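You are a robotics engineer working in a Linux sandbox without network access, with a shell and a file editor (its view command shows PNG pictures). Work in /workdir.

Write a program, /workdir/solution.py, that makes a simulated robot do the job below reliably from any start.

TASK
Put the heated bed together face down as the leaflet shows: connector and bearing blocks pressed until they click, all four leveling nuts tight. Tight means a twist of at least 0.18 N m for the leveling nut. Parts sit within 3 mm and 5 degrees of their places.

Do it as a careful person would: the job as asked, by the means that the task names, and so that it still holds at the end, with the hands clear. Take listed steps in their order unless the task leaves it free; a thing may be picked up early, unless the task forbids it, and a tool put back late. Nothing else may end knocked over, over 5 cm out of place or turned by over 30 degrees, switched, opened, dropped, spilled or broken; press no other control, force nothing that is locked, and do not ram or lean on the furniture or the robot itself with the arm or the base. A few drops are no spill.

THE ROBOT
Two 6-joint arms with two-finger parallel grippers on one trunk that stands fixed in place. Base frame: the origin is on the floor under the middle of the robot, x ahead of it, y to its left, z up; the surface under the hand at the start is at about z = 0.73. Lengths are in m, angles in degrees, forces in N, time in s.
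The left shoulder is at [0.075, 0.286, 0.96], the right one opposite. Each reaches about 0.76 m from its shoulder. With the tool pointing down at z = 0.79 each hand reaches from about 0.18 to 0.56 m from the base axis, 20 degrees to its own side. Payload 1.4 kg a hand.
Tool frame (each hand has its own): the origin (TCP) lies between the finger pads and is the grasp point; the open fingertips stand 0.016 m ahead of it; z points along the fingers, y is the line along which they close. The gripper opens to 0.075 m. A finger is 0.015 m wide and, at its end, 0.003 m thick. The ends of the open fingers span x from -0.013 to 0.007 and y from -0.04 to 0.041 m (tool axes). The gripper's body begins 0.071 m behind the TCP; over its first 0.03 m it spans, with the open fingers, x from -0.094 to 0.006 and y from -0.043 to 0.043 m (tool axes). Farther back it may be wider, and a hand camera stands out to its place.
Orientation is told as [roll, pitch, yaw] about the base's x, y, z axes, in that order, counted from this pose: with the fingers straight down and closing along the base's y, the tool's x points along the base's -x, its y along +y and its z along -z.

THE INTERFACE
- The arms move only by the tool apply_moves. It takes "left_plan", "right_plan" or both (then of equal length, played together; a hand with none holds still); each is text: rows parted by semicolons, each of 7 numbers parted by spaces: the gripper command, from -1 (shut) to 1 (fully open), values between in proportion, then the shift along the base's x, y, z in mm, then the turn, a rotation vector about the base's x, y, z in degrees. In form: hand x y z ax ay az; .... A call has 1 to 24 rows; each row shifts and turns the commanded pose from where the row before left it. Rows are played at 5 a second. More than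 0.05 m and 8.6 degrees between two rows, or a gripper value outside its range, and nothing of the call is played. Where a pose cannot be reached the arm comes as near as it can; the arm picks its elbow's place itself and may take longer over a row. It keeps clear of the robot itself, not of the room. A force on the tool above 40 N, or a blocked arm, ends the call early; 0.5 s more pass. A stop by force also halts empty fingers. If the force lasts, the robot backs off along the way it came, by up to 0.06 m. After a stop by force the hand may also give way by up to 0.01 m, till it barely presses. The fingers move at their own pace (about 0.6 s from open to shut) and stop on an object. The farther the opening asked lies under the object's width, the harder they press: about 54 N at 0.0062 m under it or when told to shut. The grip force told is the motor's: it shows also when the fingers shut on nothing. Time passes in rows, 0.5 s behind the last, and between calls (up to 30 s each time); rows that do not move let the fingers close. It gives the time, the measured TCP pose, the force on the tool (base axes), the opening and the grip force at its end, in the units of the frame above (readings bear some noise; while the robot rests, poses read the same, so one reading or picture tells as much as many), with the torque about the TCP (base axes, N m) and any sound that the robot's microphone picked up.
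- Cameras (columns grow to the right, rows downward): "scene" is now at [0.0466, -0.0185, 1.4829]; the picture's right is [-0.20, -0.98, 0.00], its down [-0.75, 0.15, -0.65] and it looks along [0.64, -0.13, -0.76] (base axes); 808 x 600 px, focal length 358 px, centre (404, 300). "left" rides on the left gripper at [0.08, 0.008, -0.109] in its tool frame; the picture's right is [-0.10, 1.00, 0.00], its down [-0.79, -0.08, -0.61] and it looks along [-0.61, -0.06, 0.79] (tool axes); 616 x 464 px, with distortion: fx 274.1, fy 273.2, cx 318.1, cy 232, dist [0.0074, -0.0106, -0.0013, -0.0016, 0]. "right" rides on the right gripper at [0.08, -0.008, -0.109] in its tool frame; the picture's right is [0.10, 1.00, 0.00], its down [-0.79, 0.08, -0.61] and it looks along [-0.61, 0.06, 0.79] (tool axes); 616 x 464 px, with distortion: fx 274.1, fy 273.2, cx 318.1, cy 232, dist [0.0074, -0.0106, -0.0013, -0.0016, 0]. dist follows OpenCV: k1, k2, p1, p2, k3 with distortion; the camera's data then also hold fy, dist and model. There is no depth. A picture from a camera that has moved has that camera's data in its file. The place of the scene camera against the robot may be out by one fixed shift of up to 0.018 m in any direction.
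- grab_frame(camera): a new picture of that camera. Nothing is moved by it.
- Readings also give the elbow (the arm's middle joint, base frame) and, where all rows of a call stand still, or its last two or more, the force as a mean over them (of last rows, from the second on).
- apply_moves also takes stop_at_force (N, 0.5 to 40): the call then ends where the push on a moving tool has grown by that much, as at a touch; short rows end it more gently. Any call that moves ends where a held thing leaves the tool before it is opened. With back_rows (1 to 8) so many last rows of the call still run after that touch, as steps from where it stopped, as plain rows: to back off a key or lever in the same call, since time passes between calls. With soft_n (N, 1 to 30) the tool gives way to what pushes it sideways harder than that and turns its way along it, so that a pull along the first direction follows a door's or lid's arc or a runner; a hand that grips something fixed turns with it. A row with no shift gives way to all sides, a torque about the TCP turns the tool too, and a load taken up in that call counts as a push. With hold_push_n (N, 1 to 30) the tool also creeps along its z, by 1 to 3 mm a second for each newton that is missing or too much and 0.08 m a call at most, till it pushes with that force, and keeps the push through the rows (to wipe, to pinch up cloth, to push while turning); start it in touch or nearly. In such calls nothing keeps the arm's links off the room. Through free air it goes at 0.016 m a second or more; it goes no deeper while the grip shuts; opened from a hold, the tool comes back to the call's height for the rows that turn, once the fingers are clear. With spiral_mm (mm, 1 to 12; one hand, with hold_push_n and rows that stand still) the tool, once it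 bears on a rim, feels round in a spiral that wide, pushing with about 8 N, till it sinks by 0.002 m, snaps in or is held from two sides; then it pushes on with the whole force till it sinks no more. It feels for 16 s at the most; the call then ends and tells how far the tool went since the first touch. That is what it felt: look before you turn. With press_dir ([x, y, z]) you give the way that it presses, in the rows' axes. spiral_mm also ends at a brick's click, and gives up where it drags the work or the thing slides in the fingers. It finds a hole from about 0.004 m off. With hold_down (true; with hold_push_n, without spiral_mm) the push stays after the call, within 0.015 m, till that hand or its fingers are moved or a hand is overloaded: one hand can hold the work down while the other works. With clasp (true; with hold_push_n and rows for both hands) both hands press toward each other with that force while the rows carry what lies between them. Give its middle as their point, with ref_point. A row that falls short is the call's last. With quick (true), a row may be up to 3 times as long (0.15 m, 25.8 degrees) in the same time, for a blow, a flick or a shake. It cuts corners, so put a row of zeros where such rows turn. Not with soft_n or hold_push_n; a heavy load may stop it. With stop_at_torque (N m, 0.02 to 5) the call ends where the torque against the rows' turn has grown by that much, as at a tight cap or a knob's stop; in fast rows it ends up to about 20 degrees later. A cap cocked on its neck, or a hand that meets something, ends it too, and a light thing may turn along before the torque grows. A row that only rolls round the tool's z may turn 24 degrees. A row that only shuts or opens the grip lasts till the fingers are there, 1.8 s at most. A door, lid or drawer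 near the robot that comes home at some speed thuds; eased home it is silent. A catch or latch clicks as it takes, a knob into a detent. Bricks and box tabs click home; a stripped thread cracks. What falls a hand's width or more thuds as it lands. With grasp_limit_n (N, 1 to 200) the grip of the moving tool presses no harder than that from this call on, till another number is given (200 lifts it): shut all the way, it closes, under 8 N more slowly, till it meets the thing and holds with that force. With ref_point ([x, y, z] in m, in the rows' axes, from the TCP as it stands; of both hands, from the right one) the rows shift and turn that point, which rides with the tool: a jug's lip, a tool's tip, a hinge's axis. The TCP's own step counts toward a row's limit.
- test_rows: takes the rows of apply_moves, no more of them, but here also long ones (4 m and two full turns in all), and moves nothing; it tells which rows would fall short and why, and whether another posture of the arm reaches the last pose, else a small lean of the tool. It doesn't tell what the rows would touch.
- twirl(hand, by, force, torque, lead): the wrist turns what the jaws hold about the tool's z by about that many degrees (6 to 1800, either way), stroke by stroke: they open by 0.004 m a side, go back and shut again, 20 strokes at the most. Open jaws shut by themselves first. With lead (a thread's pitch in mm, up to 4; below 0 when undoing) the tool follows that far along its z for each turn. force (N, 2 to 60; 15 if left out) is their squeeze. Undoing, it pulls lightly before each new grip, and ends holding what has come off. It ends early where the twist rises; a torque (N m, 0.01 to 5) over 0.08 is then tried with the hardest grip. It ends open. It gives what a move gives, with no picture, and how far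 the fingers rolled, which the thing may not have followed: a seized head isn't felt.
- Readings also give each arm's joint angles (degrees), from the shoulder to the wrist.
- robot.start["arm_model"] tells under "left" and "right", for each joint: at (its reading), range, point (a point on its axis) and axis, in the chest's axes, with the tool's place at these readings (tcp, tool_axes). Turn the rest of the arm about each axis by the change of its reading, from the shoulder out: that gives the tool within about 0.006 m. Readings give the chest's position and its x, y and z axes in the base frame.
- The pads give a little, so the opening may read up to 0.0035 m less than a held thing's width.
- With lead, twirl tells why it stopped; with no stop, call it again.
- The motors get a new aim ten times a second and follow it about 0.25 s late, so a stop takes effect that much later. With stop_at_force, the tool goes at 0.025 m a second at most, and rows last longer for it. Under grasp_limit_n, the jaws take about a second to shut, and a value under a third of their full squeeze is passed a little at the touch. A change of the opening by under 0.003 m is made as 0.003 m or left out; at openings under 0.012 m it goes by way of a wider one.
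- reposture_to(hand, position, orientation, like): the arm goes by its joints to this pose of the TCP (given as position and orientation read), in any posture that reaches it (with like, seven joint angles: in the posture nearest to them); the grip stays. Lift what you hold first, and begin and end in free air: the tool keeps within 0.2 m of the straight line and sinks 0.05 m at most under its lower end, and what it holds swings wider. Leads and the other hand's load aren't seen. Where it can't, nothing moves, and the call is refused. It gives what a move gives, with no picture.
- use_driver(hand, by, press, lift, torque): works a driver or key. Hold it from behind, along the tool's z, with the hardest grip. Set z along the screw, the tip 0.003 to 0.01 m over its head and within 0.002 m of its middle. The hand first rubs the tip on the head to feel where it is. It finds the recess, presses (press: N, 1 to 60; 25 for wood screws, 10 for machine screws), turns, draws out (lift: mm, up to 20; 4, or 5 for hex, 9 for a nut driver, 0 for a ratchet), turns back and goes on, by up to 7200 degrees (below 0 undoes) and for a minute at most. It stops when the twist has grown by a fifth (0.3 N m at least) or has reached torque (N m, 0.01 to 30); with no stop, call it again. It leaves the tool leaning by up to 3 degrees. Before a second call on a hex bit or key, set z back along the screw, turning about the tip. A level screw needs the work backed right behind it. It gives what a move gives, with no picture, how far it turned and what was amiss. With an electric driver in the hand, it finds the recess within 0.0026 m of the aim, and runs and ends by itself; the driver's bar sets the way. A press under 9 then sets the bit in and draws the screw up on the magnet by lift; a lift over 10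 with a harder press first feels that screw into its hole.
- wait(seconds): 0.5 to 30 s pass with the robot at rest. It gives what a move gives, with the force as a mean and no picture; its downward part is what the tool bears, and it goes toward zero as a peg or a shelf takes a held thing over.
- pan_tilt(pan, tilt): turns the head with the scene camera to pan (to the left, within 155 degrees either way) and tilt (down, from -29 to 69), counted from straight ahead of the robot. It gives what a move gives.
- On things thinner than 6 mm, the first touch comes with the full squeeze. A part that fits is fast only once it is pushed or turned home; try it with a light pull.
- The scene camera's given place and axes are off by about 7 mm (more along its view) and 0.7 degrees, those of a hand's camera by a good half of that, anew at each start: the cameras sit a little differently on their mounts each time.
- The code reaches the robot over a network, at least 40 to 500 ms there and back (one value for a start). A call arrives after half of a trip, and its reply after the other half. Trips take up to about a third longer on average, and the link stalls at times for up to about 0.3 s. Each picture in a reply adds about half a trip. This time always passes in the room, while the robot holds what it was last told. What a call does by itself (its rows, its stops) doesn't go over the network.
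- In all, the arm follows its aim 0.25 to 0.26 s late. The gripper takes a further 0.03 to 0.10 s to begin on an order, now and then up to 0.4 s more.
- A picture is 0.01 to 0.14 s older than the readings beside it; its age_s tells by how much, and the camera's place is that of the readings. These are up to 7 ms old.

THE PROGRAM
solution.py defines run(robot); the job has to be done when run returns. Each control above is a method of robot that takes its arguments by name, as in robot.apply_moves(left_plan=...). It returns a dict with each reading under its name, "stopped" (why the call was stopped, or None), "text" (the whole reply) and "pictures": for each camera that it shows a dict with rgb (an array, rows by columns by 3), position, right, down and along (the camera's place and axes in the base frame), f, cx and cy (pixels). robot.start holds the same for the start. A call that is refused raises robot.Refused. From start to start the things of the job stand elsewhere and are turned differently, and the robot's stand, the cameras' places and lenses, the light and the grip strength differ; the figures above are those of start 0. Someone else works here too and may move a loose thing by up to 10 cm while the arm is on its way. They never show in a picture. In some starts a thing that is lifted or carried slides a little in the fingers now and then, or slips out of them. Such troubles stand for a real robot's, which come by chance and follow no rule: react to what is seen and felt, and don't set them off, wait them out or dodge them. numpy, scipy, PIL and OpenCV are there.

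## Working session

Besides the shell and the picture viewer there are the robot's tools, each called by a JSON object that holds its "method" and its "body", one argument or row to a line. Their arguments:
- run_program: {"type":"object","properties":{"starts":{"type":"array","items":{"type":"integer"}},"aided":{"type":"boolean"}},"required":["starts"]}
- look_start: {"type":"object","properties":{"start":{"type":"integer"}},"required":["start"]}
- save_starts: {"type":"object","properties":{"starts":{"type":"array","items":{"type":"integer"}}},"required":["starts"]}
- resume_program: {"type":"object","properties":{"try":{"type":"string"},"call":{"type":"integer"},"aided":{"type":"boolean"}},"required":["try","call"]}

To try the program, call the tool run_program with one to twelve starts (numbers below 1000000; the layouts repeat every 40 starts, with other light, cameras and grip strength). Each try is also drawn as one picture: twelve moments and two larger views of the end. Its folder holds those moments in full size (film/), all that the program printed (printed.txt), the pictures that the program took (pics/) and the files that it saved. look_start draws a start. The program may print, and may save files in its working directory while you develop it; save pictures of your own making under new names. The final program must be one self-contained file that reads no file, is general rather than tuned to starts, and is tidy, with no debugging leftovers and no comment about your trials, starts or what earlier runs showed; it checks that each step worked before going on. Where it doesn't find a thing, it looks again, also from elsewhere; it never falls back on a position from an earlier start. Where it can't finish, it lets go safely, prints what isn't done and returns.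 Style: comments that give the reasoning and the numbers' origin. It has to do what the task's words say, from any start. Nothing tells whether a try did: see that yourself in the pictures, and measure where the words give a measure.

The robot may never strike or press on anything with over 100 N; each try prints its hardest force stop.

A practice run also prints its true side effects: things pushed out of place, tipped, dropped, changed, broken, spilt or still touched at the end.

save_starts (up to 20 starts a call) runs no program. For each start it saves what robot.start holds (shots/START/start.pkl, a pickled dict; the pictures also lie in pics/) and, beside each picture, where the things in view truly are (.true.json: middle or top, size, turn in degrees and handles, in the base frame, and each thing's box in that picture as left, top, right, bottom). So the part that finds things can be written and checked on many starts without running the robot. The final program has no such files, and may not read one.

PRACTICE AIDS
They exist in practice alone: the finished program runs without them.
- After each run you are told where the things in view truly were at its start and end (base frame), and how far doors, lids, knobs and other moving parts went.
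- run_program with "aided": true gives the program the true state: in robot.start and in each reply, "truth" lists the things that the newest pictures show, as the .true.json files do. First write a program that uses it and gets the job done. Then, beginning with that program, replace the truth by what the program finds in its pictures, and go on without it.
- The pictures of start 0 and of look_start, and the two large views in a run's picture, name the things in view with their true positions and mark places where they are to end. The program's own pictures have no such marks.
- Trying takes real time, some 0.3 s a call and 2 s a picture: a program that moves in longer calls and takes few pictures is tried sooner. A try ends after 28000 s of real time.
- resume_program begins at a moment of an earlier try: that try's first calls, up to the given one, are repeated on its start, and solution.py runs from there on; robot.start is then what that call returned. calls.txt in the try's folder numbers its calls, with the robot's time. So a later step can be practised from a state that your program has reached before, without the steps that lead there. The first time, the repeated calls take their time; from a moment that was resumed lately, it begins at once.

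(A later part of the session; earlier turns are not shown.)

```bash
cd /workdir; cat src/50_moves.py src/60_cell.py src/65_survey.py
```

```text
# ---------------------------------------------------------------------------
# Getting about. One arm works at a time while the other waits at its side.
# ---------------------------------------------------------------------------

# The assembly's top is at 0.795; nothing else on the table is as tall.
SAFE_Z = 0.812
# The plate that carries both arms: it reaches 0.16 m ahead, at a height of 0.89 m.
STAND_FRONT, STAND_HALF_WIDTH, STAND_TOP = 0.19, 0.47, 0.93
ARM_STAND = Shape([(0, 165, -450, 450, 880, 910)], step=100)


def tool_axes(azimuth, tilt, lean=0.0):
    """Fingers down with the camera looking towards azimuth, then tilted that way, then leaned sideways."""
    return rot_z(azimuth) @ rot_y(-tilt) @ rot_x(lean) @ POINTING_DOWN


def bearing(arm, point):
    return math.atan2(point[1] - ARM_BASE[arm.side][1], point[0] - ARM_BASE[arm.side][0])


def hand_points(T, opening=FULL_OPENING):
    return apply(T, gripper_points(round(opening / MM))[0])


def hits_stand(points):
    return ((points[:, 0] < STAND_FRONT) & (np.abs(points[:, 1]) < STAND_HALF_WIDTH) & (points[:, 2] < STAND_TOP)).any()


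def eased(n):
    """n shares of a way that begins and ends gently."""
    t = np.arange(1, n + 1) / n
    return 0.5 * t + 0.5 * t * t * (3 - 2 * t)


def straight(arm, goal, step=8 * MM, **options):
    """Takes the tool along a straight way, by about that step a row."""
    start = arm.tool()
    gap = difference(goal, start)
    n = int(max(norm(gap[:3]) / step, norm(gap[3:]) / rad(6))) + 1
    return arm.glide([arm.reach(moved(start, gap * t)) for t in eased(n)], **options)


def upwards(arm, q, height, step):
    """The joints on the way straight up from q; where the reach ends, the shoulder alone does the rest."""
    start, way = arm.tool(arm.state(q)), [q]
    for t in eased(int(height / step) + 1):
        above = arm.solve(shifted(start, height * t * UP), -1.2 * RESERVE)
        if above is None:
            left = start[2, 3] + height * t - arm.tool(arm.state(way[-1]))[2, 3]
            above = way[-1] + np.eye(6)[1] * left / jacobian(arm.side, way[-1])[2, 1]
        way.append(above)
    return way[1:]


def rise(arm, height):
    arm.glide(upwards(arm, arm.q, height, 8 * MM))


def travel(arm, q, load=np.zeros((0, 3))):
    """Goes to these joints over the top of everything. load: the corners of what is held, in the tool's axes."""
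    points = np.vstack([gripper_points(round(arm.opening / MM))[0], load])

    def lifted(q, z):
        """The shoulder is drawn back until the hand is high enough, which no reach can hinder."""
        for _ in range(4):
            T = arm.tool(arm.state(q))
            world = apply(T, points)
            short = max(z - world[:, 2].min(), 0.02 * hits_stand(world))
            if short < 2 * MM:
                break
            q = q - np.eye(6)[1] * short / max(0.2, norm((T[:3, 3] - ARM_BASE[arm.side])[:2]))
        return q

    def risen(q):
        """The way straight up from these joints to the safe height."""
        height = SAFE_Z - apply(arm.tool(arm.state(q)), points)[:, 2].min()
        return [q] + (upwards(arm, q, height, 15 * MM) if height > 4 * MM else [])

    up, down = risen(arm.q), risen(q)[::-1]
    gap = down[0] - up[-1]
    shift = difference(chain(arm.side, down[0])[0], chain(arm.side, up[-1])[0])
    n = int(max(np.abs(gap).max() / rad(6), norm(shift[:3]) / 0.03, norm(shift[3:]) / rad(6))) + 1
    across = [lifted(up[-1] + gap * t, SAFE_Z) for t in eased(n)]
    if not arm.glide(up[1:] + across + down[1:] + [q], free=True):
        raise Trouble(f"the {arm.side} arm was stopped on its way: {arm.reply['stopped']}")
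    if arm.adrift or (np.abs(arm.q - q) > 1.5 * LAG + rad(0.5)).any():
        arm.anchor(q)


def park(arm):
    """Beside the table's near corner, out of the scene camera's way and of the other arm's."""
    out = 1 if arm.side == "left" else -1
    q = arm.reach(pose(tool_axes(out * rad(15), 0), (0.29, out * 0.43, 0.96)))
    if np.abs(q - arm.q).max() > rad(5):
        travel(arm, q)


def viewpoints(arm, point, aside, least):
    """Joints and camera poses that show the point from the safe height and at least that far off, by the angle
    aside clear of the fingertips."""
    out = []
    for turn, tilt in itertools.product(rad(np.arange(-75, 76, 25)), rad(np.arange(-24, 41, 8))):
        T = pose(tool_axes(bearing(arm, point) + turn, tilt))
        eye = (T @ arm.mount)[:3, 3]
        ray = rot(T[:3, 1] * aside) @ unit(-eye)
        nearest = (SAFE_Z + 2 * MM - hand_points(T)[:, 2].min() + eye[2] - point[2]) / max(-ray[2], 0.05)
        for distance in max(nearest, least) + np.array([0, 0.04, 0.09]):
            there = shifted(T, point - distance * ray - eye)
            q = arm.solve(there)
            if distance < 0.45 and q is not None and not hits_stand(hand_points(there)):
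                out.append((q, there @ arm.mount))
                break
    return out


# ---------------------------------------------------------------------------
# The work place: what is where, and looking.
# ---------------------------------------------------------------------------

class Cell:
    def __init__(self, robot):
        self.robot = robot
        self.sounds = []     # all snaps and pops so far
        self.arms = {side: Arm(robot, side, self.sounds) for side in SIDES}
        self.gauge = self.board = self.working = None
        self.hold = None     # the part in a hand
        self.loose = []      # the parts that lie about
        self.doubtful = []   # those of them that have to be looked at anew
        self.mounted = []    # the parts that are in place, with their poses on the plate
        self.fixtures = []   # (shape, pose) of what else is in the way
        self.mishaps = []    # (arm, its tool's pose) at which something has gone wrong

    @property
    def plate(self):
        return self.gauge.plate

    def assembly(self, but=None):
        return [(PLATE, self.plate)] + [(p.kind.shape, self.plate @ p.pose) for p in self.mounted if p is not but]

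    def things(self, but=None):
        """(shape, pose) of all that is on the table."""
        loose = [(part.kind.shape, part.pose) for part in self.loose if part is not but]
        return [(BOARD, self.board), (LEAFLET, self.board)] + self.fixtures + self.assembly() + loose

    def nearer_arm(self, point):
        return self.arms["left" if point[1] > 0 else "right"]

    def use(self, arm):
        park(self.arms[SIDES[1 - SIDES.index(arm.side)]])
        self.working = arm
        return arm

    def grab(self, camera):
        reply = self.robot.grab_frame(camera=camera)
        self.sounds += heard(reply)
        return View(reply["pictures"][camera])

    def scene(self):
        for arm in self.arms.values():
            park(arm)
        return self.grab("scene")

    def snap(self, arm):
        """A hand camera's picture, posed by the arm's model, with the hand's own outline marked."""
        view = self.grab(arm.side)
        view.arm, view.state, view.opening = arm, arm.state(), arm.opening
        self.mark_hand(view)
        return view

    def mark_hand(self, view):
        view.pose = view.arm.camera(view.state)
        view.hand = inverse(view.pose) @ view.arm.tool(view.state)
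        view.free[3:-3, 3:-3] = 1
        for side in (1, -1):
            view.cover(apply(view.tool, finger(view.opening, side) * MM), 3 if view.arm.calibrated else 14)
        view.cover(apply(view.tool, np.array(list(itertools.product((-94, 8), (-45, 45), (-58, -75)))) * MM), 6)

    def spot_plate(self):
        """The plate's rough pose from the scene camera, which looks other ways if the plate does not show."""
        for pan, tilt in ((0, 60), (15, 50), (-15, 68)):
            self.robot.pan_tilt(pan=pan, tilt=tilt)
            view = self.scene()
            T, contrast = search_plate(view)
            if contrast > 0.35:
                return T @ pose(rot_z(socket_side(view, T).argmax() * np.pi / 2))
        raise Trouble("the bed plate is not to be seen")

    def settle_socket(self, views):
        scores = sum(socket_side(view, self.plate) for view in views)
        self.gauge.plate = self.plate @ pose(rot_z(scores.argmax() * np.pi / 2))

    def gauge_poses(self, arm):
        """Joints from which the plate is in view, drawn so that they differ as much as working poses do."""
        random, centre, out = np.random.default_rng(1), self.plate[:3, 3], []
        camera = View(self.robot.start["pictures"][arm.side])
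        for _ in range(3000):
            turn, tilt, lean = rad(random.uniform((-80, -25, -25), (80, 35, 25)))
            place = np.r_[centre[:2] + random.uniform((-0.36, -0.33), (0.0, 0.33)), random.uniform(0.85, 0.95)]
            T = pose(tool_axes(bearing(arm, place) + turn, tilt, lean), place)
            camera.pose = T @ arm.mount
            pixel = camera.project(centre)
            if 130 < pixel[0] < 490 and 60 < pixel[1] < 215 and norm(camera.eye - centre) < 0.4:
                q, points = arm.solve(T, rad(3)), hand_points(T)
                if q is not None and points[:, 2].min() > SAFE_Z + 0.02 and not hits_stand(points - (0.02, 0, 0.02)):
                    out.append(q)
        return out

    def calibrate(self):
        """Shows each camera the plate from nine poses, each as unlike the earlier ones as can be."""
        self.gauge, views = Gauge(self.arms, self.spot_plate()), []
        for arm in self.arms.values():
            poses, visited, good = np.array(self.gauge_poses(self.use(arm))), [], 0
            while good < 9:
                if len(visited) > 16 or not len(poses):
                    raise Trouble(f"the {arm.side} camera does not see the plate well enough")
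                weights = (2, 1, 1, 1.5, 1.5, 0.7)  # for how far each joint ranges
                apart = [np.linalg.norm((poses - q) * weights, axis=1) for q in visited]
                worth = np.min(apart, axis=0) if visited else -np.linalg.norm(poses - poses.mean(0), axis=1) * 5
                visited.append(poses[(worth - 0.15 * np.abs(poses - arm.q).max(1)).argmax()])
                travel(arm, visited[-1])
                views.append(self.snap(arm))
                good += bool(self.gauge.update(arm, views[-1]))
            arm.calibrated = True
        # The first pictures were weighed about a poor guess, so all are gone through once more.
        self.gauge.forget()
        for view in views:
            self.mark_hand(view)
            self.gauge.update(view.arm, view)
        for view in views:
            self.mark_hand(view)
        self.settle_socket(views)
        self.board = find_board(views)

    def look(self, arm, held=(), **options):
        """A picture from where the arm is; the plate, if in view, sets it and the arm's model right.
        held: (shape, pose) of what is in the hand."""
        view = self.snap(arm)
        covers = [(PLATE, pose(p=-2 * MM * UP))] + [(part.kind.shape, part.pose) for part in self.mounted]
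        covers += [(shape, inverse(self.plate) @ T) for shape, T in held]
        carriage = next((part.pose for part in self.mounted if part.kind is CARRIAGE), None)
        view.on_plate = self.gauge.update(arm, view, covers, carriage, **options)
        return view

    def look_at(self, arm, point, earlier=(), distance=0.0):
        """A picture of the point from a side that the earlier pictures did not take: a close one, or from that
        distance one of all around it."""
        screens = [(shape, inverse(T)) for shape, T in self.assembly()
                   if shape.distance(apply(inverse(T), [point]))[0] > 4 * MM]

        def cost(option):
            q, eye = option[0], option[1][:3, 3]
            apart = min([angle_between(eye - point, view.eye - point) for view in earlier] + [rad(50)])
            hidden = any(shape.hides(apply(T, [point]), apply(T, eye), 3 * MM)[0] for shape, T in screens)
            slant = abs(angle_between(eye - point, UP) - rad(20 if distance else 35))
            return norm(eye - point) + 0.1 * slant - 0.3 * apart + 0.03 * norm(q - arm.q) + 0.3 * hidden

        for aside in rad([22, 8] if distance else [8, 28]):
            options = viewpoints(arm, point, aside, distance)
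            if options:
                travel(self.use(arm), min(options, key=cost)[0])
                return self.look(arm)
        raise Trouble(f"the {arm.side} camera cannot be brought near {point.round(2)}")

    def check_plate(self):
        """Makes sure where the plate lies, even if it has been moved far."""
        for shift, turn in ((3, 3), (12, 8), (12, 3)):
            anew = (shift, turn) == (12, 3)
            if anew:
                T = self.spot_plate()
                quarters = round((heading(self.plate) - heading(T)) / (np.pi / 2))
                self.gauge.plate = T @ pose(rot_z(quarters * np.pi / 2))
            self.gauge.loosen(shift * MM, rad(turn))
            views, centre = [], self.plate[:3, 3]
            for _ in range(2):
                views.append(self.look_at(self.nearer_arm(centre), centre, views, 0.26))
            if all(view.on_plate for view in views):
                if anew and not self.mounted:
                    self.settle_socket(views)
                return
        raise Trouble("the bed plate is not to be made out")


# ---------------------------------------------------------------------------
# Keeping track of the loose parts, which may also be dropped or moved by others.
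# ---------------------------------------------------------------------------

FITS = 0.38  # a part's edges match with 0.5 to 1, anything else with under 0.2


def missing(cell, kind):
    return kind.count - sum(part.kind is kind for part in cell.loose + cell.mounted)


def known_parts(cell):
    return cell.loose + [Part(part.kind, cell.plate @ part.pose) for part in cell.mounted]


def examine(cell, kind, point, thorough=False):
    """Looks closely at the point from two sides. If that leaves a doubt, or with thorough shows nothing, also from
    a third. A part of this kind that is there is entered among the loose ones and returned."""
    arm = cell.nearer_arm(point)
    blockers = [(shape, T) for shape, T in cell.assembly() if norm(T[:3, 3] - point) < shape.radius + 0.06]
    views = [cell.look_at(arm, point)]
    for last in (False, True):
        views.append(cell.look_at(arm, point, views))
        T, score = fit_part(kind, views, cell.board, point, blockers, last)
        part = Part(kind, T)
        P('examine', kind.name, last, score, point * 1e3, part.centre * 1e3, 'tilt', deg(angle_between(T[:3, 2], UP)), truth_gap(cell, part)); shot(views[-1], kind, T, f'ex {score:.2f}')  #D
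        if any(p.kind is kind and norm(p.centre - part.centre) < 10 * MM for p in known_parts(cell)):
            return None
        if score > (FITS if last else FITS + 0.1):
            cell.loose.append(part)
            if kind is CARRIAGE and not cell.fixtures:
                cell.fixtures.append((RAILS, T))
            return part
        if score < 0.22 and not thorough:
            break
    return None


def overview(cell, attempt):
    """Three wide pictures of each half of the board and what lies round it; at each attempt from elsewhere."""
    random, views = np.random.default_rng(attempt), []
    for out, arm in zip((-1, 1), cell.arms.values()):
        for x, y in ((0.08, -0.14), (0.31, -0.13), (0.2, 0.08)):
            point = apply(cell.board, np.r_[(out * x, y) + random.uniform(-0.06, 0.06, 2) * (attempt > 0), 0])
            point[0] = max(point[0], 0.28)
            if viewpoints(arm, point, rad(22), 0.3):
                views.append(cell.look_at(arm, point, distance=0.3))
    return views


def survey(cell, attempts=2):
    """Brings the list of loose parts up to date. Parts that still show where they were are taken as unmoved."""
    for attempt in range(len(cell.mishaps), len(cell.mishaps) + attempts):
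        kinds = [kind for kind in KINDS if sum(part.kind is kind for part in cell.mounted) < kind.count]
        found = spots(overview(cell, attempt), cell.board, kinds) if kinds else {}
        for kind, candidates in found.items():
            places = [point for _, point in candidates]
            P('spots', kind.name, [(round(float(s), 2), *(p[:2] * 1e3).round().astype(int).tolist()) for s, p in candidates[:kind.count + 2]])  #D
            for part in [part for part in cell.loose if part.kind is kind]:
                if part in cell.doubtful or all(norm((point - part.centre)[:2]) > 15 * MM for point in places):
                    cell.loose.remove(part)
                    places.insert(0, part.centre)
            misses = []
            for point in places:
                taken = [p for p in known_parts(cell) if norm((p.centre - point)[:2]) < (p.kind.spot or 0.02) + 5 * MM]
                if missing(cell, kind) and len(misses) < 4 and not taken:
                    if all(norm(point - other) > 10 * MM for other in misses):
                        if not examine(cell, kind, point, thorough=attempt > 0):
                            misses.append(point)
        cell.doubtful = []
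        if not any(missing(cell, kind) for kind in KINDS):
            return
```

```bash
cd /workdir; cat src/70_grasps.py src/75_handling.py
```

```text
# ---------------------------------------------------------------------------
# Choosing how to hold a part. One grip has to suit both where it lies and where
# it goes; if none does, the part is set down in between, the other way up, turned,
# or where the other arm can take it.
# ---------------------------------------------------------------------------

class Terrain:
    """What stands on the table, as maps with cells of 1 mm: for each height, how far it is to the nearest thing
    that reaches higher. Things count as solid right down, so where the hand has room it can also come and go
    straight from above. things: (shape, pose)."""

    CORNER, CELLS = np.array([0.05, -0.65]), (850, 1300)

    def __init__(self, things):
        solids = [apply(T, solid) for shape, T in [*things, (ARM_STAND, np.eye(4))] for solid in shape.solids]
        tops = np.array([max(round(2 * solid[:, 2].max() / MM) * MM / 2, TABLE_Z + MM) for solid in solids])
        self.levels, free = np.r_[TABLE_Z, np.unique(tops)], np.ones(self.CELLS, np.uint8)
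        self.maps = np.zeros((len(self.levels) + 1, *self.CELLS), np.uint8)  # in half mm
        self.maps[-1] = 255
        for i in range(len(self.levels) - 1, 0, -1):
            for solid in itertools.compress(solids, tops == self.levels[i]):
                outline = ((solid[:, :2] - self.CORNER)[:, ::-1] / MM * 16).round().astype(np.int32, order="C")
                cv2.fillConvexPoly(free, cv2.convexHull(outline), 0, shift=4)
            self.maps[i] = cv2.convertScaleAbs(cv2.distanceTransform(free, cv2.DIST_L2, 5), alpha=2)

    def distance(self, points):
        cells = np.clip(((points[..., :2] - self.CORNER) / MM).round(), 0, np.subtract(self.CELLS, 1)).astype(int)
        return self.maps[np.searchsorted(self.levels, points[..., 2]), cells[..., 0], cells[..., 1]] * (MM / 2)

    def room(self, tools, opening):
        """For an array of tool poses, by how much the hand could be off sideways without touching anything."""
        points, beside, below = gripper_points(round(opening / MM))
        rooms = []
        for T in np.array_split(np.asarray(tools), len(tools) // 1000 + 1):
            world = points @ T[:, :3, :3].transpose(0, 2, 1) + T[:, None, :3, 3] - below[:, None] * UP
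            rooms.append((self.distance(world) - beside).min(1))
        return np.concatenate(rooms)

    def best_opening(self, T, width):
        """The opening that leaves the fingers most room inside and outside, and that room."""
        openings = np.minimum(width + np.array([4, 6, 8, 11, 14, 18, 23, 28]) * MM, FULL_OPENING)
        rooms = np.array([self.room([T], opening)[0] for opening in openings])
        best = (rooms + 0.1 * openings).argmax()
        return openings[best], rooms[best]


class Grips:
    """All ways to pinch a kind of part, as arrays by pinch and by the tool's tilt about the closing line.
    tool: the tool's pose on the part. point, width: what is pinched. cost: less is firmer."""

    TILTS = rad(np.arange(0, 360, 6))

    def __init__(self, kind):
        pinches = []
        for turn, width, points in kind.holds:
            skin, _, _ = gripper_points(round(width + 6))
            for (point, cost), side, past in itertools.product(points.items(), (0, 180), (2.5, 4.5, 7, 10)):
                if side and not kind.period:
                    continue
                axes = [tool_axes(rad(turn + side), tilt) for tilt in self.TILTS]
                tools = np.array([pose(R, (point - (16 - past) * R[:, 2]) * MM) for R in axes])  # tips that far past
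                clear = [kind.shape.distance(apply(T, skin)).min() > 2 * MM for T in tools]
                pinches.append((tools, np.array(point) * MM, width * MM, np.where(clear, cost + 4 / past, np.inf)))
        self.tool, self.point, self.width, self.cost = map(np.array, zip(*pinches))


grips_for = functools.lru_cache(None)(Grips)


def twins(kind, T):
    """The poses in which the part looks the same as at T. For round parts, those with their y about level."""
    if not kind.period:
        T = T @ pose(rot_z(math.atan2(T[2, 1], T[2, 0])))
    poses = [T @ pose(rot_z(turn)) for turn in np.arange(0, 2 * np.pi - 1e-6, kind.period or rad(15))]
    if kind in (SHORT_SPACER, TALL_SPACER) and T[2, 2] < 0.9:
        poses += [P @ pose(rot_x(np.pi), 2 * kind.shape.centre) for P in poses]
    return [P for P in poses if kind.period or abs(P[2, 1]) < 0.25]


def posture_costs(arm, tools):
    """For an array of tool poses: infinite unless the arm can be there and 35 mm above; else a cost that grows
    near the joints' limits, and as the wrist leaves its stiffest place, which is over the fingertips."""
    q = np.array([arm.joints(tools), arm.joints(shifted(tools, 35 * MM * UP))])
    spare = np.nan_to_num(np.minimum(q - JOINT_LOW, JOINT_HIGH - q), nan=-1).min(0)
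    slant = np.arccos(np.clip(-tools[:, 2, :3] @ unit(WRIST_TO_TCP), -1, 1))
    costs = (np.exp(-spare / rad(12)).sum(1) + (slant / rad(30)) ** 2 + (q[0, :, 4] / rad(45)) ** 2
             + (tools[:, 2, 1] / 0.2) ** 2)
    return np.where((spare > 0).all(1), costs, np.inf)


def stance_costs(cell, kind, poses, terrain, gaps, weight):
    """What it costs to have the hand on the part at these poses, by arm, pose, pinch and tilt.
    gaps: between pad and part, in mm; the best counts. weight: how much the arm's posture matters."""
    grips, poses = grips_for(kind), np.array(poses)
    costs = np.full((2, len(poses), *grips.cost.shape), np.inf, np.float32)
    for i, (tools, width) in enumerate(zip(grips.tool, grips.width)):
        # Beyond a tilt of 53 degrees the camera is in the table.
        upward = poses[:, 2, :3] @ tools[:, :3, 1:3]
        steep = (upward[..., 1] < -0.6) & (np.abs(upward[..., 0]) < 0.55)
        tilt, at = np.nonzero(steep & np.isfinite(grips.cost[i, :, None]))
        T = poses[at] @ tools[tilt]
        postures = np.array([posture_costs(arm, T) * weight for arm in cell.arms.values()])
        for arm, failed in cell.mishaps[-4:]:
            postures[SIDES.index(arm.side)] += (T[:, :3, :3] * failed[:3, :3]).sum((1, 2)) > 1 + 2 * math.cos(rad(20))
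        some = np.isfinite(postures).any(0)
        room = np.max([terrain.room(T[some], min(width + 2 * gap * MM, FULL_OPENING)) for gap in gaps], axis=0)
        tight = np.where(room > MM, 3 * np.exp((MM - room) / (1.5 * MM)) + 0.5 * np.exp(-room / (8 * MM)), np.inf)
        costs[:, at[some], i, tilt[some]] = postures[:, some] + tight
    return costs


def free_places(cell, kind, terrain):
    """Level places with room around them, spread over what the arms reach well. They are on the board or on
    the 9 cm of table before it, as other things may lie further off."""
    local = np.stack(np.meshgrid(np.arange(-0.34, 0.341, 0.01), np.arange(-0.24, 0.141, 0.01), 0), -1).reshape(-1, 3)
    points = apply(cell.board, local)
    points[:, 2] = ground(cell.board, points)
    room = terrain.distance(points + MM * UP) - kind.shape.radius
    usable = (np.abs((np.abs(local[:, :2]) - BOARD_HALF).max(1)) > kind.shape.radius + 8 * MM) & (room > 14 * MM)
    # The white connector is seen better on the board than on the white table.
    costs = np.where(usable, -2 * np.minimum(room, 0.05) + 0.02 * (kind is CONNECTOR) * (points[:, 2] < BOARD_Z), 9)
    wishes = [(0.33, 0)] + [(x, out * y) for x, y in ((0.36, 0.08), (0.34, 0.2), (0.45, 0.22), (0.42, 0.34))
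                            for out in (1, -1)]
    best = {(costs + np.linalg.norm(points[:, :2] - wish, axis=1)).argmin() for wish in wishes}
    return [points[i] for i in sorted(best) if usable[i]]


def stations(cell, kind, terrain):
    """The poses in which a part can be set down; and for each the number of its station, which twins share."""
    poses, numbers = [], []
    for place, rest in itertools.product(free_places(cell, kind, terrain), kind.rests):
        for turn in headings(kind, rest, rad(30)):
            T = pose(rot_z(turn) @ rest)
            T = shifted(T, place - np.r_[apply(T, kind.shape.centre)[:2], lowest(kind, T)])
            number = len(poses)
            poses += twins(kind, T)
            numbers += [number] * (len(poses) - number)
    return np.array(poses), np.array(numbers)


class Carry:
    """One move of a part. start, goal: its poses. final: the goal is the one asked for, not a station."""

    def __init__(self, arm, grips, pinch, tilt, start, goal, final, cost):
        self.arm, self.start, self.goal, self.final, self.cost = arm, start, goal, final, cost
        self.tool, self.point, self.width = grips.tool[pinch, tilt], grips.point[pinch], grips.width[pinch]


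# The hand can tilt by 48 degrees one way and 36 the other before it meets the table, not quite enough to stand
# a part up. So a part may be set down leaning by one or two steps of tilt, from which it drops onto its foot.
LEANS = {0: 0.0, 1: 0.6, -1: 0.6, 2: 1.8, -2: 1.8}


def next_carry(cell, part, goals=None, reserved=(), regrip_cost=1.5):
    """The first carry on the cheapest way to one of the goal poses, by way of three stations at most. Without
    goals, the part only has to get off the reserved things."""
    kind, grips, starts = part.kind, grips_for(part.kind), twins(part.kind, part.pose)
    takes = stance_costs(cell, kind, starts, Terrain(cell.things()), (4, 7, 11), 0.4)
    terrain = Terrain(cell.things(part) + list(reserved))
    finals = stance_costs(cell, kind, goals, terrain, (2,), 1.0) if goals else np.full_like(takes, np.inf)
    first, direct = takes.min(1) + grips.cost, finals.min(1)
    onward = direct  # by arm and grip: the cost of all that follows once the part is held that way
    if not (first + direct).min() < (direct + grips.cost).min() + regrip_cost + 1.5:
        poses, numbers = stations(cell, kind, terrain)
        if len(poses):
            stances = stance_costs(cell, kind, poses, terrain, (8,), 0.4)
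            puts = functools.reduce(np.minimum, (np.roll(stances, -lean, -1) + cost for lean, cost in LEANS.items()))
            puts += np.where(poses[:, 2, 2] > 0.99, regrip_cost, regrip_cost + 0.5)[:, None, None]
            for _ in range(3):
                rest = np.full(len(poses), np.inf if goals else 0.0)
                np.minimum.at(rest, numbers, (stances + (grips.cost + onward)[:, None]).min((0, 2, 3)))
                via = puts + rest[numbers, None, None].astype(np.float32)
                onward = np.minimum(direct, via.min(1))
    a, pinch, tilt = best = np.unravel_index((first + onward).argmin(), first.shape)
    if not np.isfinite((first + onward)[best]):
        raise Trouble(f"no grip brings the {kind.name} to its place")
    final = bool(direct[best] <= onward[best])
    if final:
        goal = goals[finals[a, :, pinch, tilt].argmin()]
    else:
        at = via[a, :, pinch, tilt].argmin()
        lean = min(LEANS, key=lambda n: stances[a, at, pinch, (tilt + n) % len(Grips.TILTS)] + LEANS[n])
        goal = poses[at] @ grips.tool[pinch, (tilt + lean) % len(Grips.TILTS)] @ inverse(grips.tool[pinch, tilt])
        goal = shifted(goal, (lowest(kind, poses[at]) - lowest(kind, goal)) * UP)
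    start = starts[takes[a, :, pinch, tilt].argmin()]
    return Carry(cell.arms[SIDES[a]], grips, pinch, tilt, start, goal, final, (first + onward)[best])


# ---------------------------------------------------------------------------
# Taking and setting down. Squeezes are in N: a light one first, so that a part is
# centred rather than flipped; a firm one, in which parts do not slide; and the
# hardest, for pressing.
# ---------------------------------------------------------------------------

LIGHT, FIRM, HARDEST = 10, 35, 200
TCP, TIPS = np.zeros(3), np.array([0, 0, 16 * MM])


def grips_it(arm, width):
    """The pads give by up to 3.5 mm; a part that sits askew reads a little wider."""
    return -5 * MM < arm.opening - width < 2.5 * MM


def hover_over(arm, terrain, T, opening, least):
    """Brings the open hand over T, at least that high and with 9 mm of room, which a glide's end needs."""
    heights = least + np.arange(0, 50, 4) * MM
    ways = [shifted(T, height * UP) for height in heights if arm.solve(shifted(T, height * UP), -RESERVE) is not None]
    if not ways:
        raise Trouble(f"the {arm.side} hand does not reach {T[:3, 3].round(2)}")
    travel(arm, arm.reach(ways[np.minimum(terrain.room(ways, opening), 9 * MM).argmax()]))


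def descend(arm, T, room):
    """Straight down to T. A glide may stray by some mm; with less room than that the way is made in pulses."""
    if room > 9 * MM:
        straight(arm, T, free=True)
    else:
        for height in np.arange(-arm.gap(T, TCP)[2], 3 * MM, -5 * MM):
            arm.aim(shifted(T, height * UP), TCP, (max(0.4 * room, MM), rad(3), rad(3)), (-2 * MM, 2 * MM), 4)
    settle(arm, T)


def settle(arm, T):
    arm.aim(T, TCP, (1.2 * MM, rad(2.5), rad(2.5)), (-1.2 * MM, 0.9 * MM), 5)


def fit_held(sight, expected, point, fresh, swings):
    """The pose of a part that is pinched at that point of its own, and how well it fits. The pads leave it two
    ways to move: to slide between them, and to swing about the closing line. fresh: they have just shut on it.
    swings: from which to search the whole length of the pads."""
    closing, pinch = sight.view.tool[:3, 1], apply(expected, point)
    level = unit(np.cross(closing, UP))
    axes = np.array([level, closing, np.cross(level, closing)]).T  # level between the pads, across them, up
    doubt = functools.partial(spread, axes=axes, lever=apply(expected, sight.shape.centre) - pinch)
    if fresh:  # it still stands on the table
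        starts = [shifted(expected, axes @ (a, b, 0) * MM) for a in np.arange(-3, 3.1, 0.75) for b in range(-2, 3)]
        start = max(starts, key=lambda T: sight.score(T) - 0.015 * norm((T - expected)[:3, 3]) / MM)
        return refine([sight], start, doubt((0.7, 1, 0.3), (0.4, 1, 0.4)), reaches=(3, 2, 1.5))
    # What lies behind the part draws its edges this way and that, so only a clear gain counts.
    score, (T, better) = sight.score(expected), refine([sight], expected, doubt((0.05, 0.3, 0.4), (0.2, 1, 0.2)))
    fits = [(score + 0.09, expected, score), (better + 0.04, T, better)]
    for swing in swings:
        swung = turned(expected, rot(closing * swing), pinch)
        start = max((shifted(swung, axes[:, 2] * slide) for slide in np.arange(-9, 6.1, 0.75) * MM), key=sight.score)
        T, score = refine([sight], start, doubt((0.1, 0.5, 1), (0.2, 2, 0.2)), reaches=(3, 2, 1.5))
        change = difference(T @ pose(p=point), expected @ pose(p=point))
        fits.append((score - 0.007 * (deg(norm(change[3:])) + norm(change[:3]) / MM), T, score))
    return max(fits, key=lambda fit: fit[0])[1:]


class Hold:
    """A part in a hand. seen: its pose in the hand camera's axes, which no error of the arm's model touches."""

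    def __init__(self, cell, part, carry):
        self.cell, self.part, self.carry, self.arm, self.kind = cell, part, carry, carry.arm, part.kind
        # The squeeze has turned the part square to the pads and centred it, more exactly than a picture tells.
        T = inverse(self.arm.tool()) @ part.pose
        pinch, square = apply(T, carry.point), turn_onto(T[:3, :3] @ carry.tool[:3, 1], np.eye(3)[1])
        self.on_tool = shifted(turned(T, square, pinch), -pinch * (0, 1, 0))
        self.seen = inverse(self.arm.camera()) @ self.pose
        self.view = self.first_score = self.seat = None
        self.earlier_sounds = len(cell.sounds)

    @property
    def snapped(self):
        """Whether the part has been heard to snap in, and not to pop out again."""
        return self.cell.sounds[self.earlier_sounds:][-1:] in (["snap"], ["click"])

    @property
    def pose(self):
        return self.arm.tool() @ self.on_tool

    @property
    def point(self):
        return self.on_tool[:3, 3]

    def tool_for(self, T):
        return T @ inverse(self.on_tool)

    def suits(self, tool, terrain):
        """Whether the hand reaches that pose and has room there."""
        return self.arm.solve(tool, -RESERVE) is not None and terrain.room([tool], self.carry.width)[0] > -MM

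    def look(self, slid=False, **options):
        """Measures the part in the fingers, and the plate in the same picture. Gives the part's pose.
        slid: it may have slid or swung, being carried or pressed."""
        if not grips_it(self.arm, self.carry.width):
            raise Trouble(f"the {self.kind.name} has slipped out of the fingers")
        fresh, swings = self.view is None, []
        view = self.view = self.cell.look(self.arm, [(self.kind.shape, self.pose)], **options)
        sight, expected = Sight(view, self.kind, self.cell.assembly()), view.pose @ self.seen
        if not fresh:  # chance edges can pass for a swung part, so that is tried only if it fits less well than it did
            kept = sight.score(expected) / self.first_score
            swings = rad(np.arange(-27, 28, 9)) if kept < 0.5 + 0.25 * slid else [0.0] * slid
        T, score = fit_held(sight, expected, self.carry.point, fresh, swings)
        self.first_score = self.first_score or max(score, FITS)
        shot(view, self.kind, T, f'{score:.2f} {view.on_plate}')  #D
        P('   look', score, view.on_plate, 'S' * options.get('strained', 0), 'moved', sighted(self, difference(T, expected)), len(swings), truth_gap(self.cell, Part(self.kind, T)))  #D
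        if score < 0.15:
            raise Trouble(f"the {self.kind.name} does not sit in the fingers as it should")
        self.seen, self.part.pose = inverse(view.pose) @ T, T
        if options.get("strained"):
            self.on_tool = self.on_tool @ inverse(expected) @ T
        else:
            self.on_tool = inverse(self.arm.tool()) @ T
        return T

    def misjudged(self, off, doubt):
        """A picture tells the part's distance from the camera only to some 1.5 mm. Touching something tells more:
        off is how far it was last seen from where it must be, doubt how well that is known in x, y and z (mm).
        Gives the slide along the line of sight that makes up for it."""
        ray, weights = unit(self.part.centre - self.view.eye), np.array(doubt, float) ** -2
        return ray * np.clip(-(ray * weights) @ off / ((ray * weights) @ ray + 1.5 ** -2), -4 * MM, 4 * MM)

    def correct(self, slide):
        self.part.pose = shifted(self.part.pose, slide)
        self.seen = inverse(self.view.pose) @ self.part.pose
        self.on_tool = shifted(self.on_tool, self.view.tool[:3, :3].T @ slide)
        P('   depth fix', slide * 1e3)  #D

    def travel(self, tool):
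        travel(self.arm, self.arm.reach(tool), apply(self.on_tool, self.kind.shape.corners))

    def lift(self, height):
        """Straight up, or down, by that much."""
        if self.snapped:
            raise Trouble(f"the {self.kind.name} is fast, and would take the bed along")
        return straight(self.arm, shifted(self.arm.tool(), height * UP), 4 * MM)

    def let_go(self):
        """Opens as far as there is room, and leaves straight upwards. The part has to be entered where it is."""
        opening, _ = Terrain(self.cell.things()).best_opening(self.arm.tool(), self.carry.width)
        self.arm.set_opening(opening)
        self.cell.hold = None
        rise(self.arm, 35 * MM)


def take(cell, part, carry):
    """Picks the part up. It is measured once more from above, as it may have been moved, and from between the
    fingers, where the camera's own place no longer matters."""
    arm, kind, part.pose = cell.use(carry.arm), part.kind, carry.start
    terrain = Terrain(cell.things())
    opening, room = terrain.best_opening(part.pose @ carry.tool, carry.width)
    arm.set_opening(opening, LIGHT)
    cell.doubtful.append(part)
    tips = hand_points(part.pose @ carry.tool, opening)[:, 2].min()
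    hover_over(arm, terrain, part.pose @ carry.tool, opening, highest(kind, part.pose) + 5 * MM - tips)
    for above in (True, False):
        view = cell.look(arm)
        doubt = spread((2, 2, 0.3), (0.5, 0.5, 3)) if above else spread((1.5, 1.5, 0.1), (0.3, 0.3, 2))
        sights = [Sight(view, kind, cell.assembly())]
        starts = [part.pose, *likely_poses(sights, [part.pose[:3, :3]], part.centre, (9 if above else 5) * MM, 1)]
        (T, score), other = (refine(sights, start, doubt) for start in starts)
        T, score = other if other[1] > score + 0.05 else (T, score)
        P('  take', kind.name, score, mmdeg(difference(T, part.pose)), view.on_plate, 'open', opening * 1e3, 'room', room * 1e3, 'gap', mmdeg(arm.gap(T @ carry.tool, TCP)), truth_gap(cell, Part(kind, T))); shot(view, kind, T, f'take {score:.2f}')  #D
        if above and score < 0.3:
            raise Trouble(f"the {kind.name} is no longer where it was")
        if score > 0.3:
            part.pose = T
        if above:
            descend(arm, part.pose @ carry.tool, room)
    settle(arm, part.pose @ carry.tool)
    arm.set_opening(0)
    arm.set_opening(0, FIRM)
    P('  shut', arm.opening * 1e3, carry.width * 1e3, arm.reading('grip_force'))  #D
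    if not grips_it(arm, carry.width):
        arm.set_opening(opening)
        raise Trouble(f"the fingers did not get hold of the {kind.name}")
    cell.loose.remove(part)
    hold = cell.hold = Hold(cell, part, carry)
    hold.look()
    rise(arm, 25 * MM)
    return hold


def set_down(hold, goal):
    """Sets the part down at that pose, with the hand as it was planned, and makes sure how it came to lie."""
    cell, arm, kind = hold.cell, hold.arm, hold.kind
    planned, terrain = goal @ hold.carry.tool, Terrain(cell.things())
    hold.travel(shifted(planned, 20 * MM * UP))
    with contextlib.suppress(Trouble):  # however it sits, this is the way to put it right
        hold.look(slid=True)
    # If the part has swung in the fingers, the hand makes up for that as far as it has room.
    swing = rotvec(hold.tool_for(goal)[:3, :3] @ planned[:3, :3].T)
    for share in (1, 0.6, 0.3, 0):
        tool = turned(planned, rot(share * swing), goal[:3, 3])
        tool = shifted(tool, (lowest(kind, goal) - lowest(kind, tool @ hold.on_tool)) * UP)
        if hold.suits(tool, terrain):
            break
    straight(arm, shifted(tool, 6 * MM * UP), 5 * MM)
    arm.aim(tool, hold.point, (3 * MM, rad(2), rad(8)), (1.5 * MM, 6 * MM), 4)
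    arm.lower(3 * MM - arm.gap(tool, hold.point)[2], hold.point)
    P('  set', mmdeg(difference(hold.pose, goal)))  #D
    hold.part.pose = hold.pose
    cell.loose.append(hold.part)
    cell.doubtful.append(hold.part)
    hold.let_go()
    cell.loose.remove(hold.part)
    part = examine(cell, kind, hold.part.centre, thorough=True)
    if part is None:
        raise Trouble(f"the {kind.name} is not where it was set down")
    return part
```

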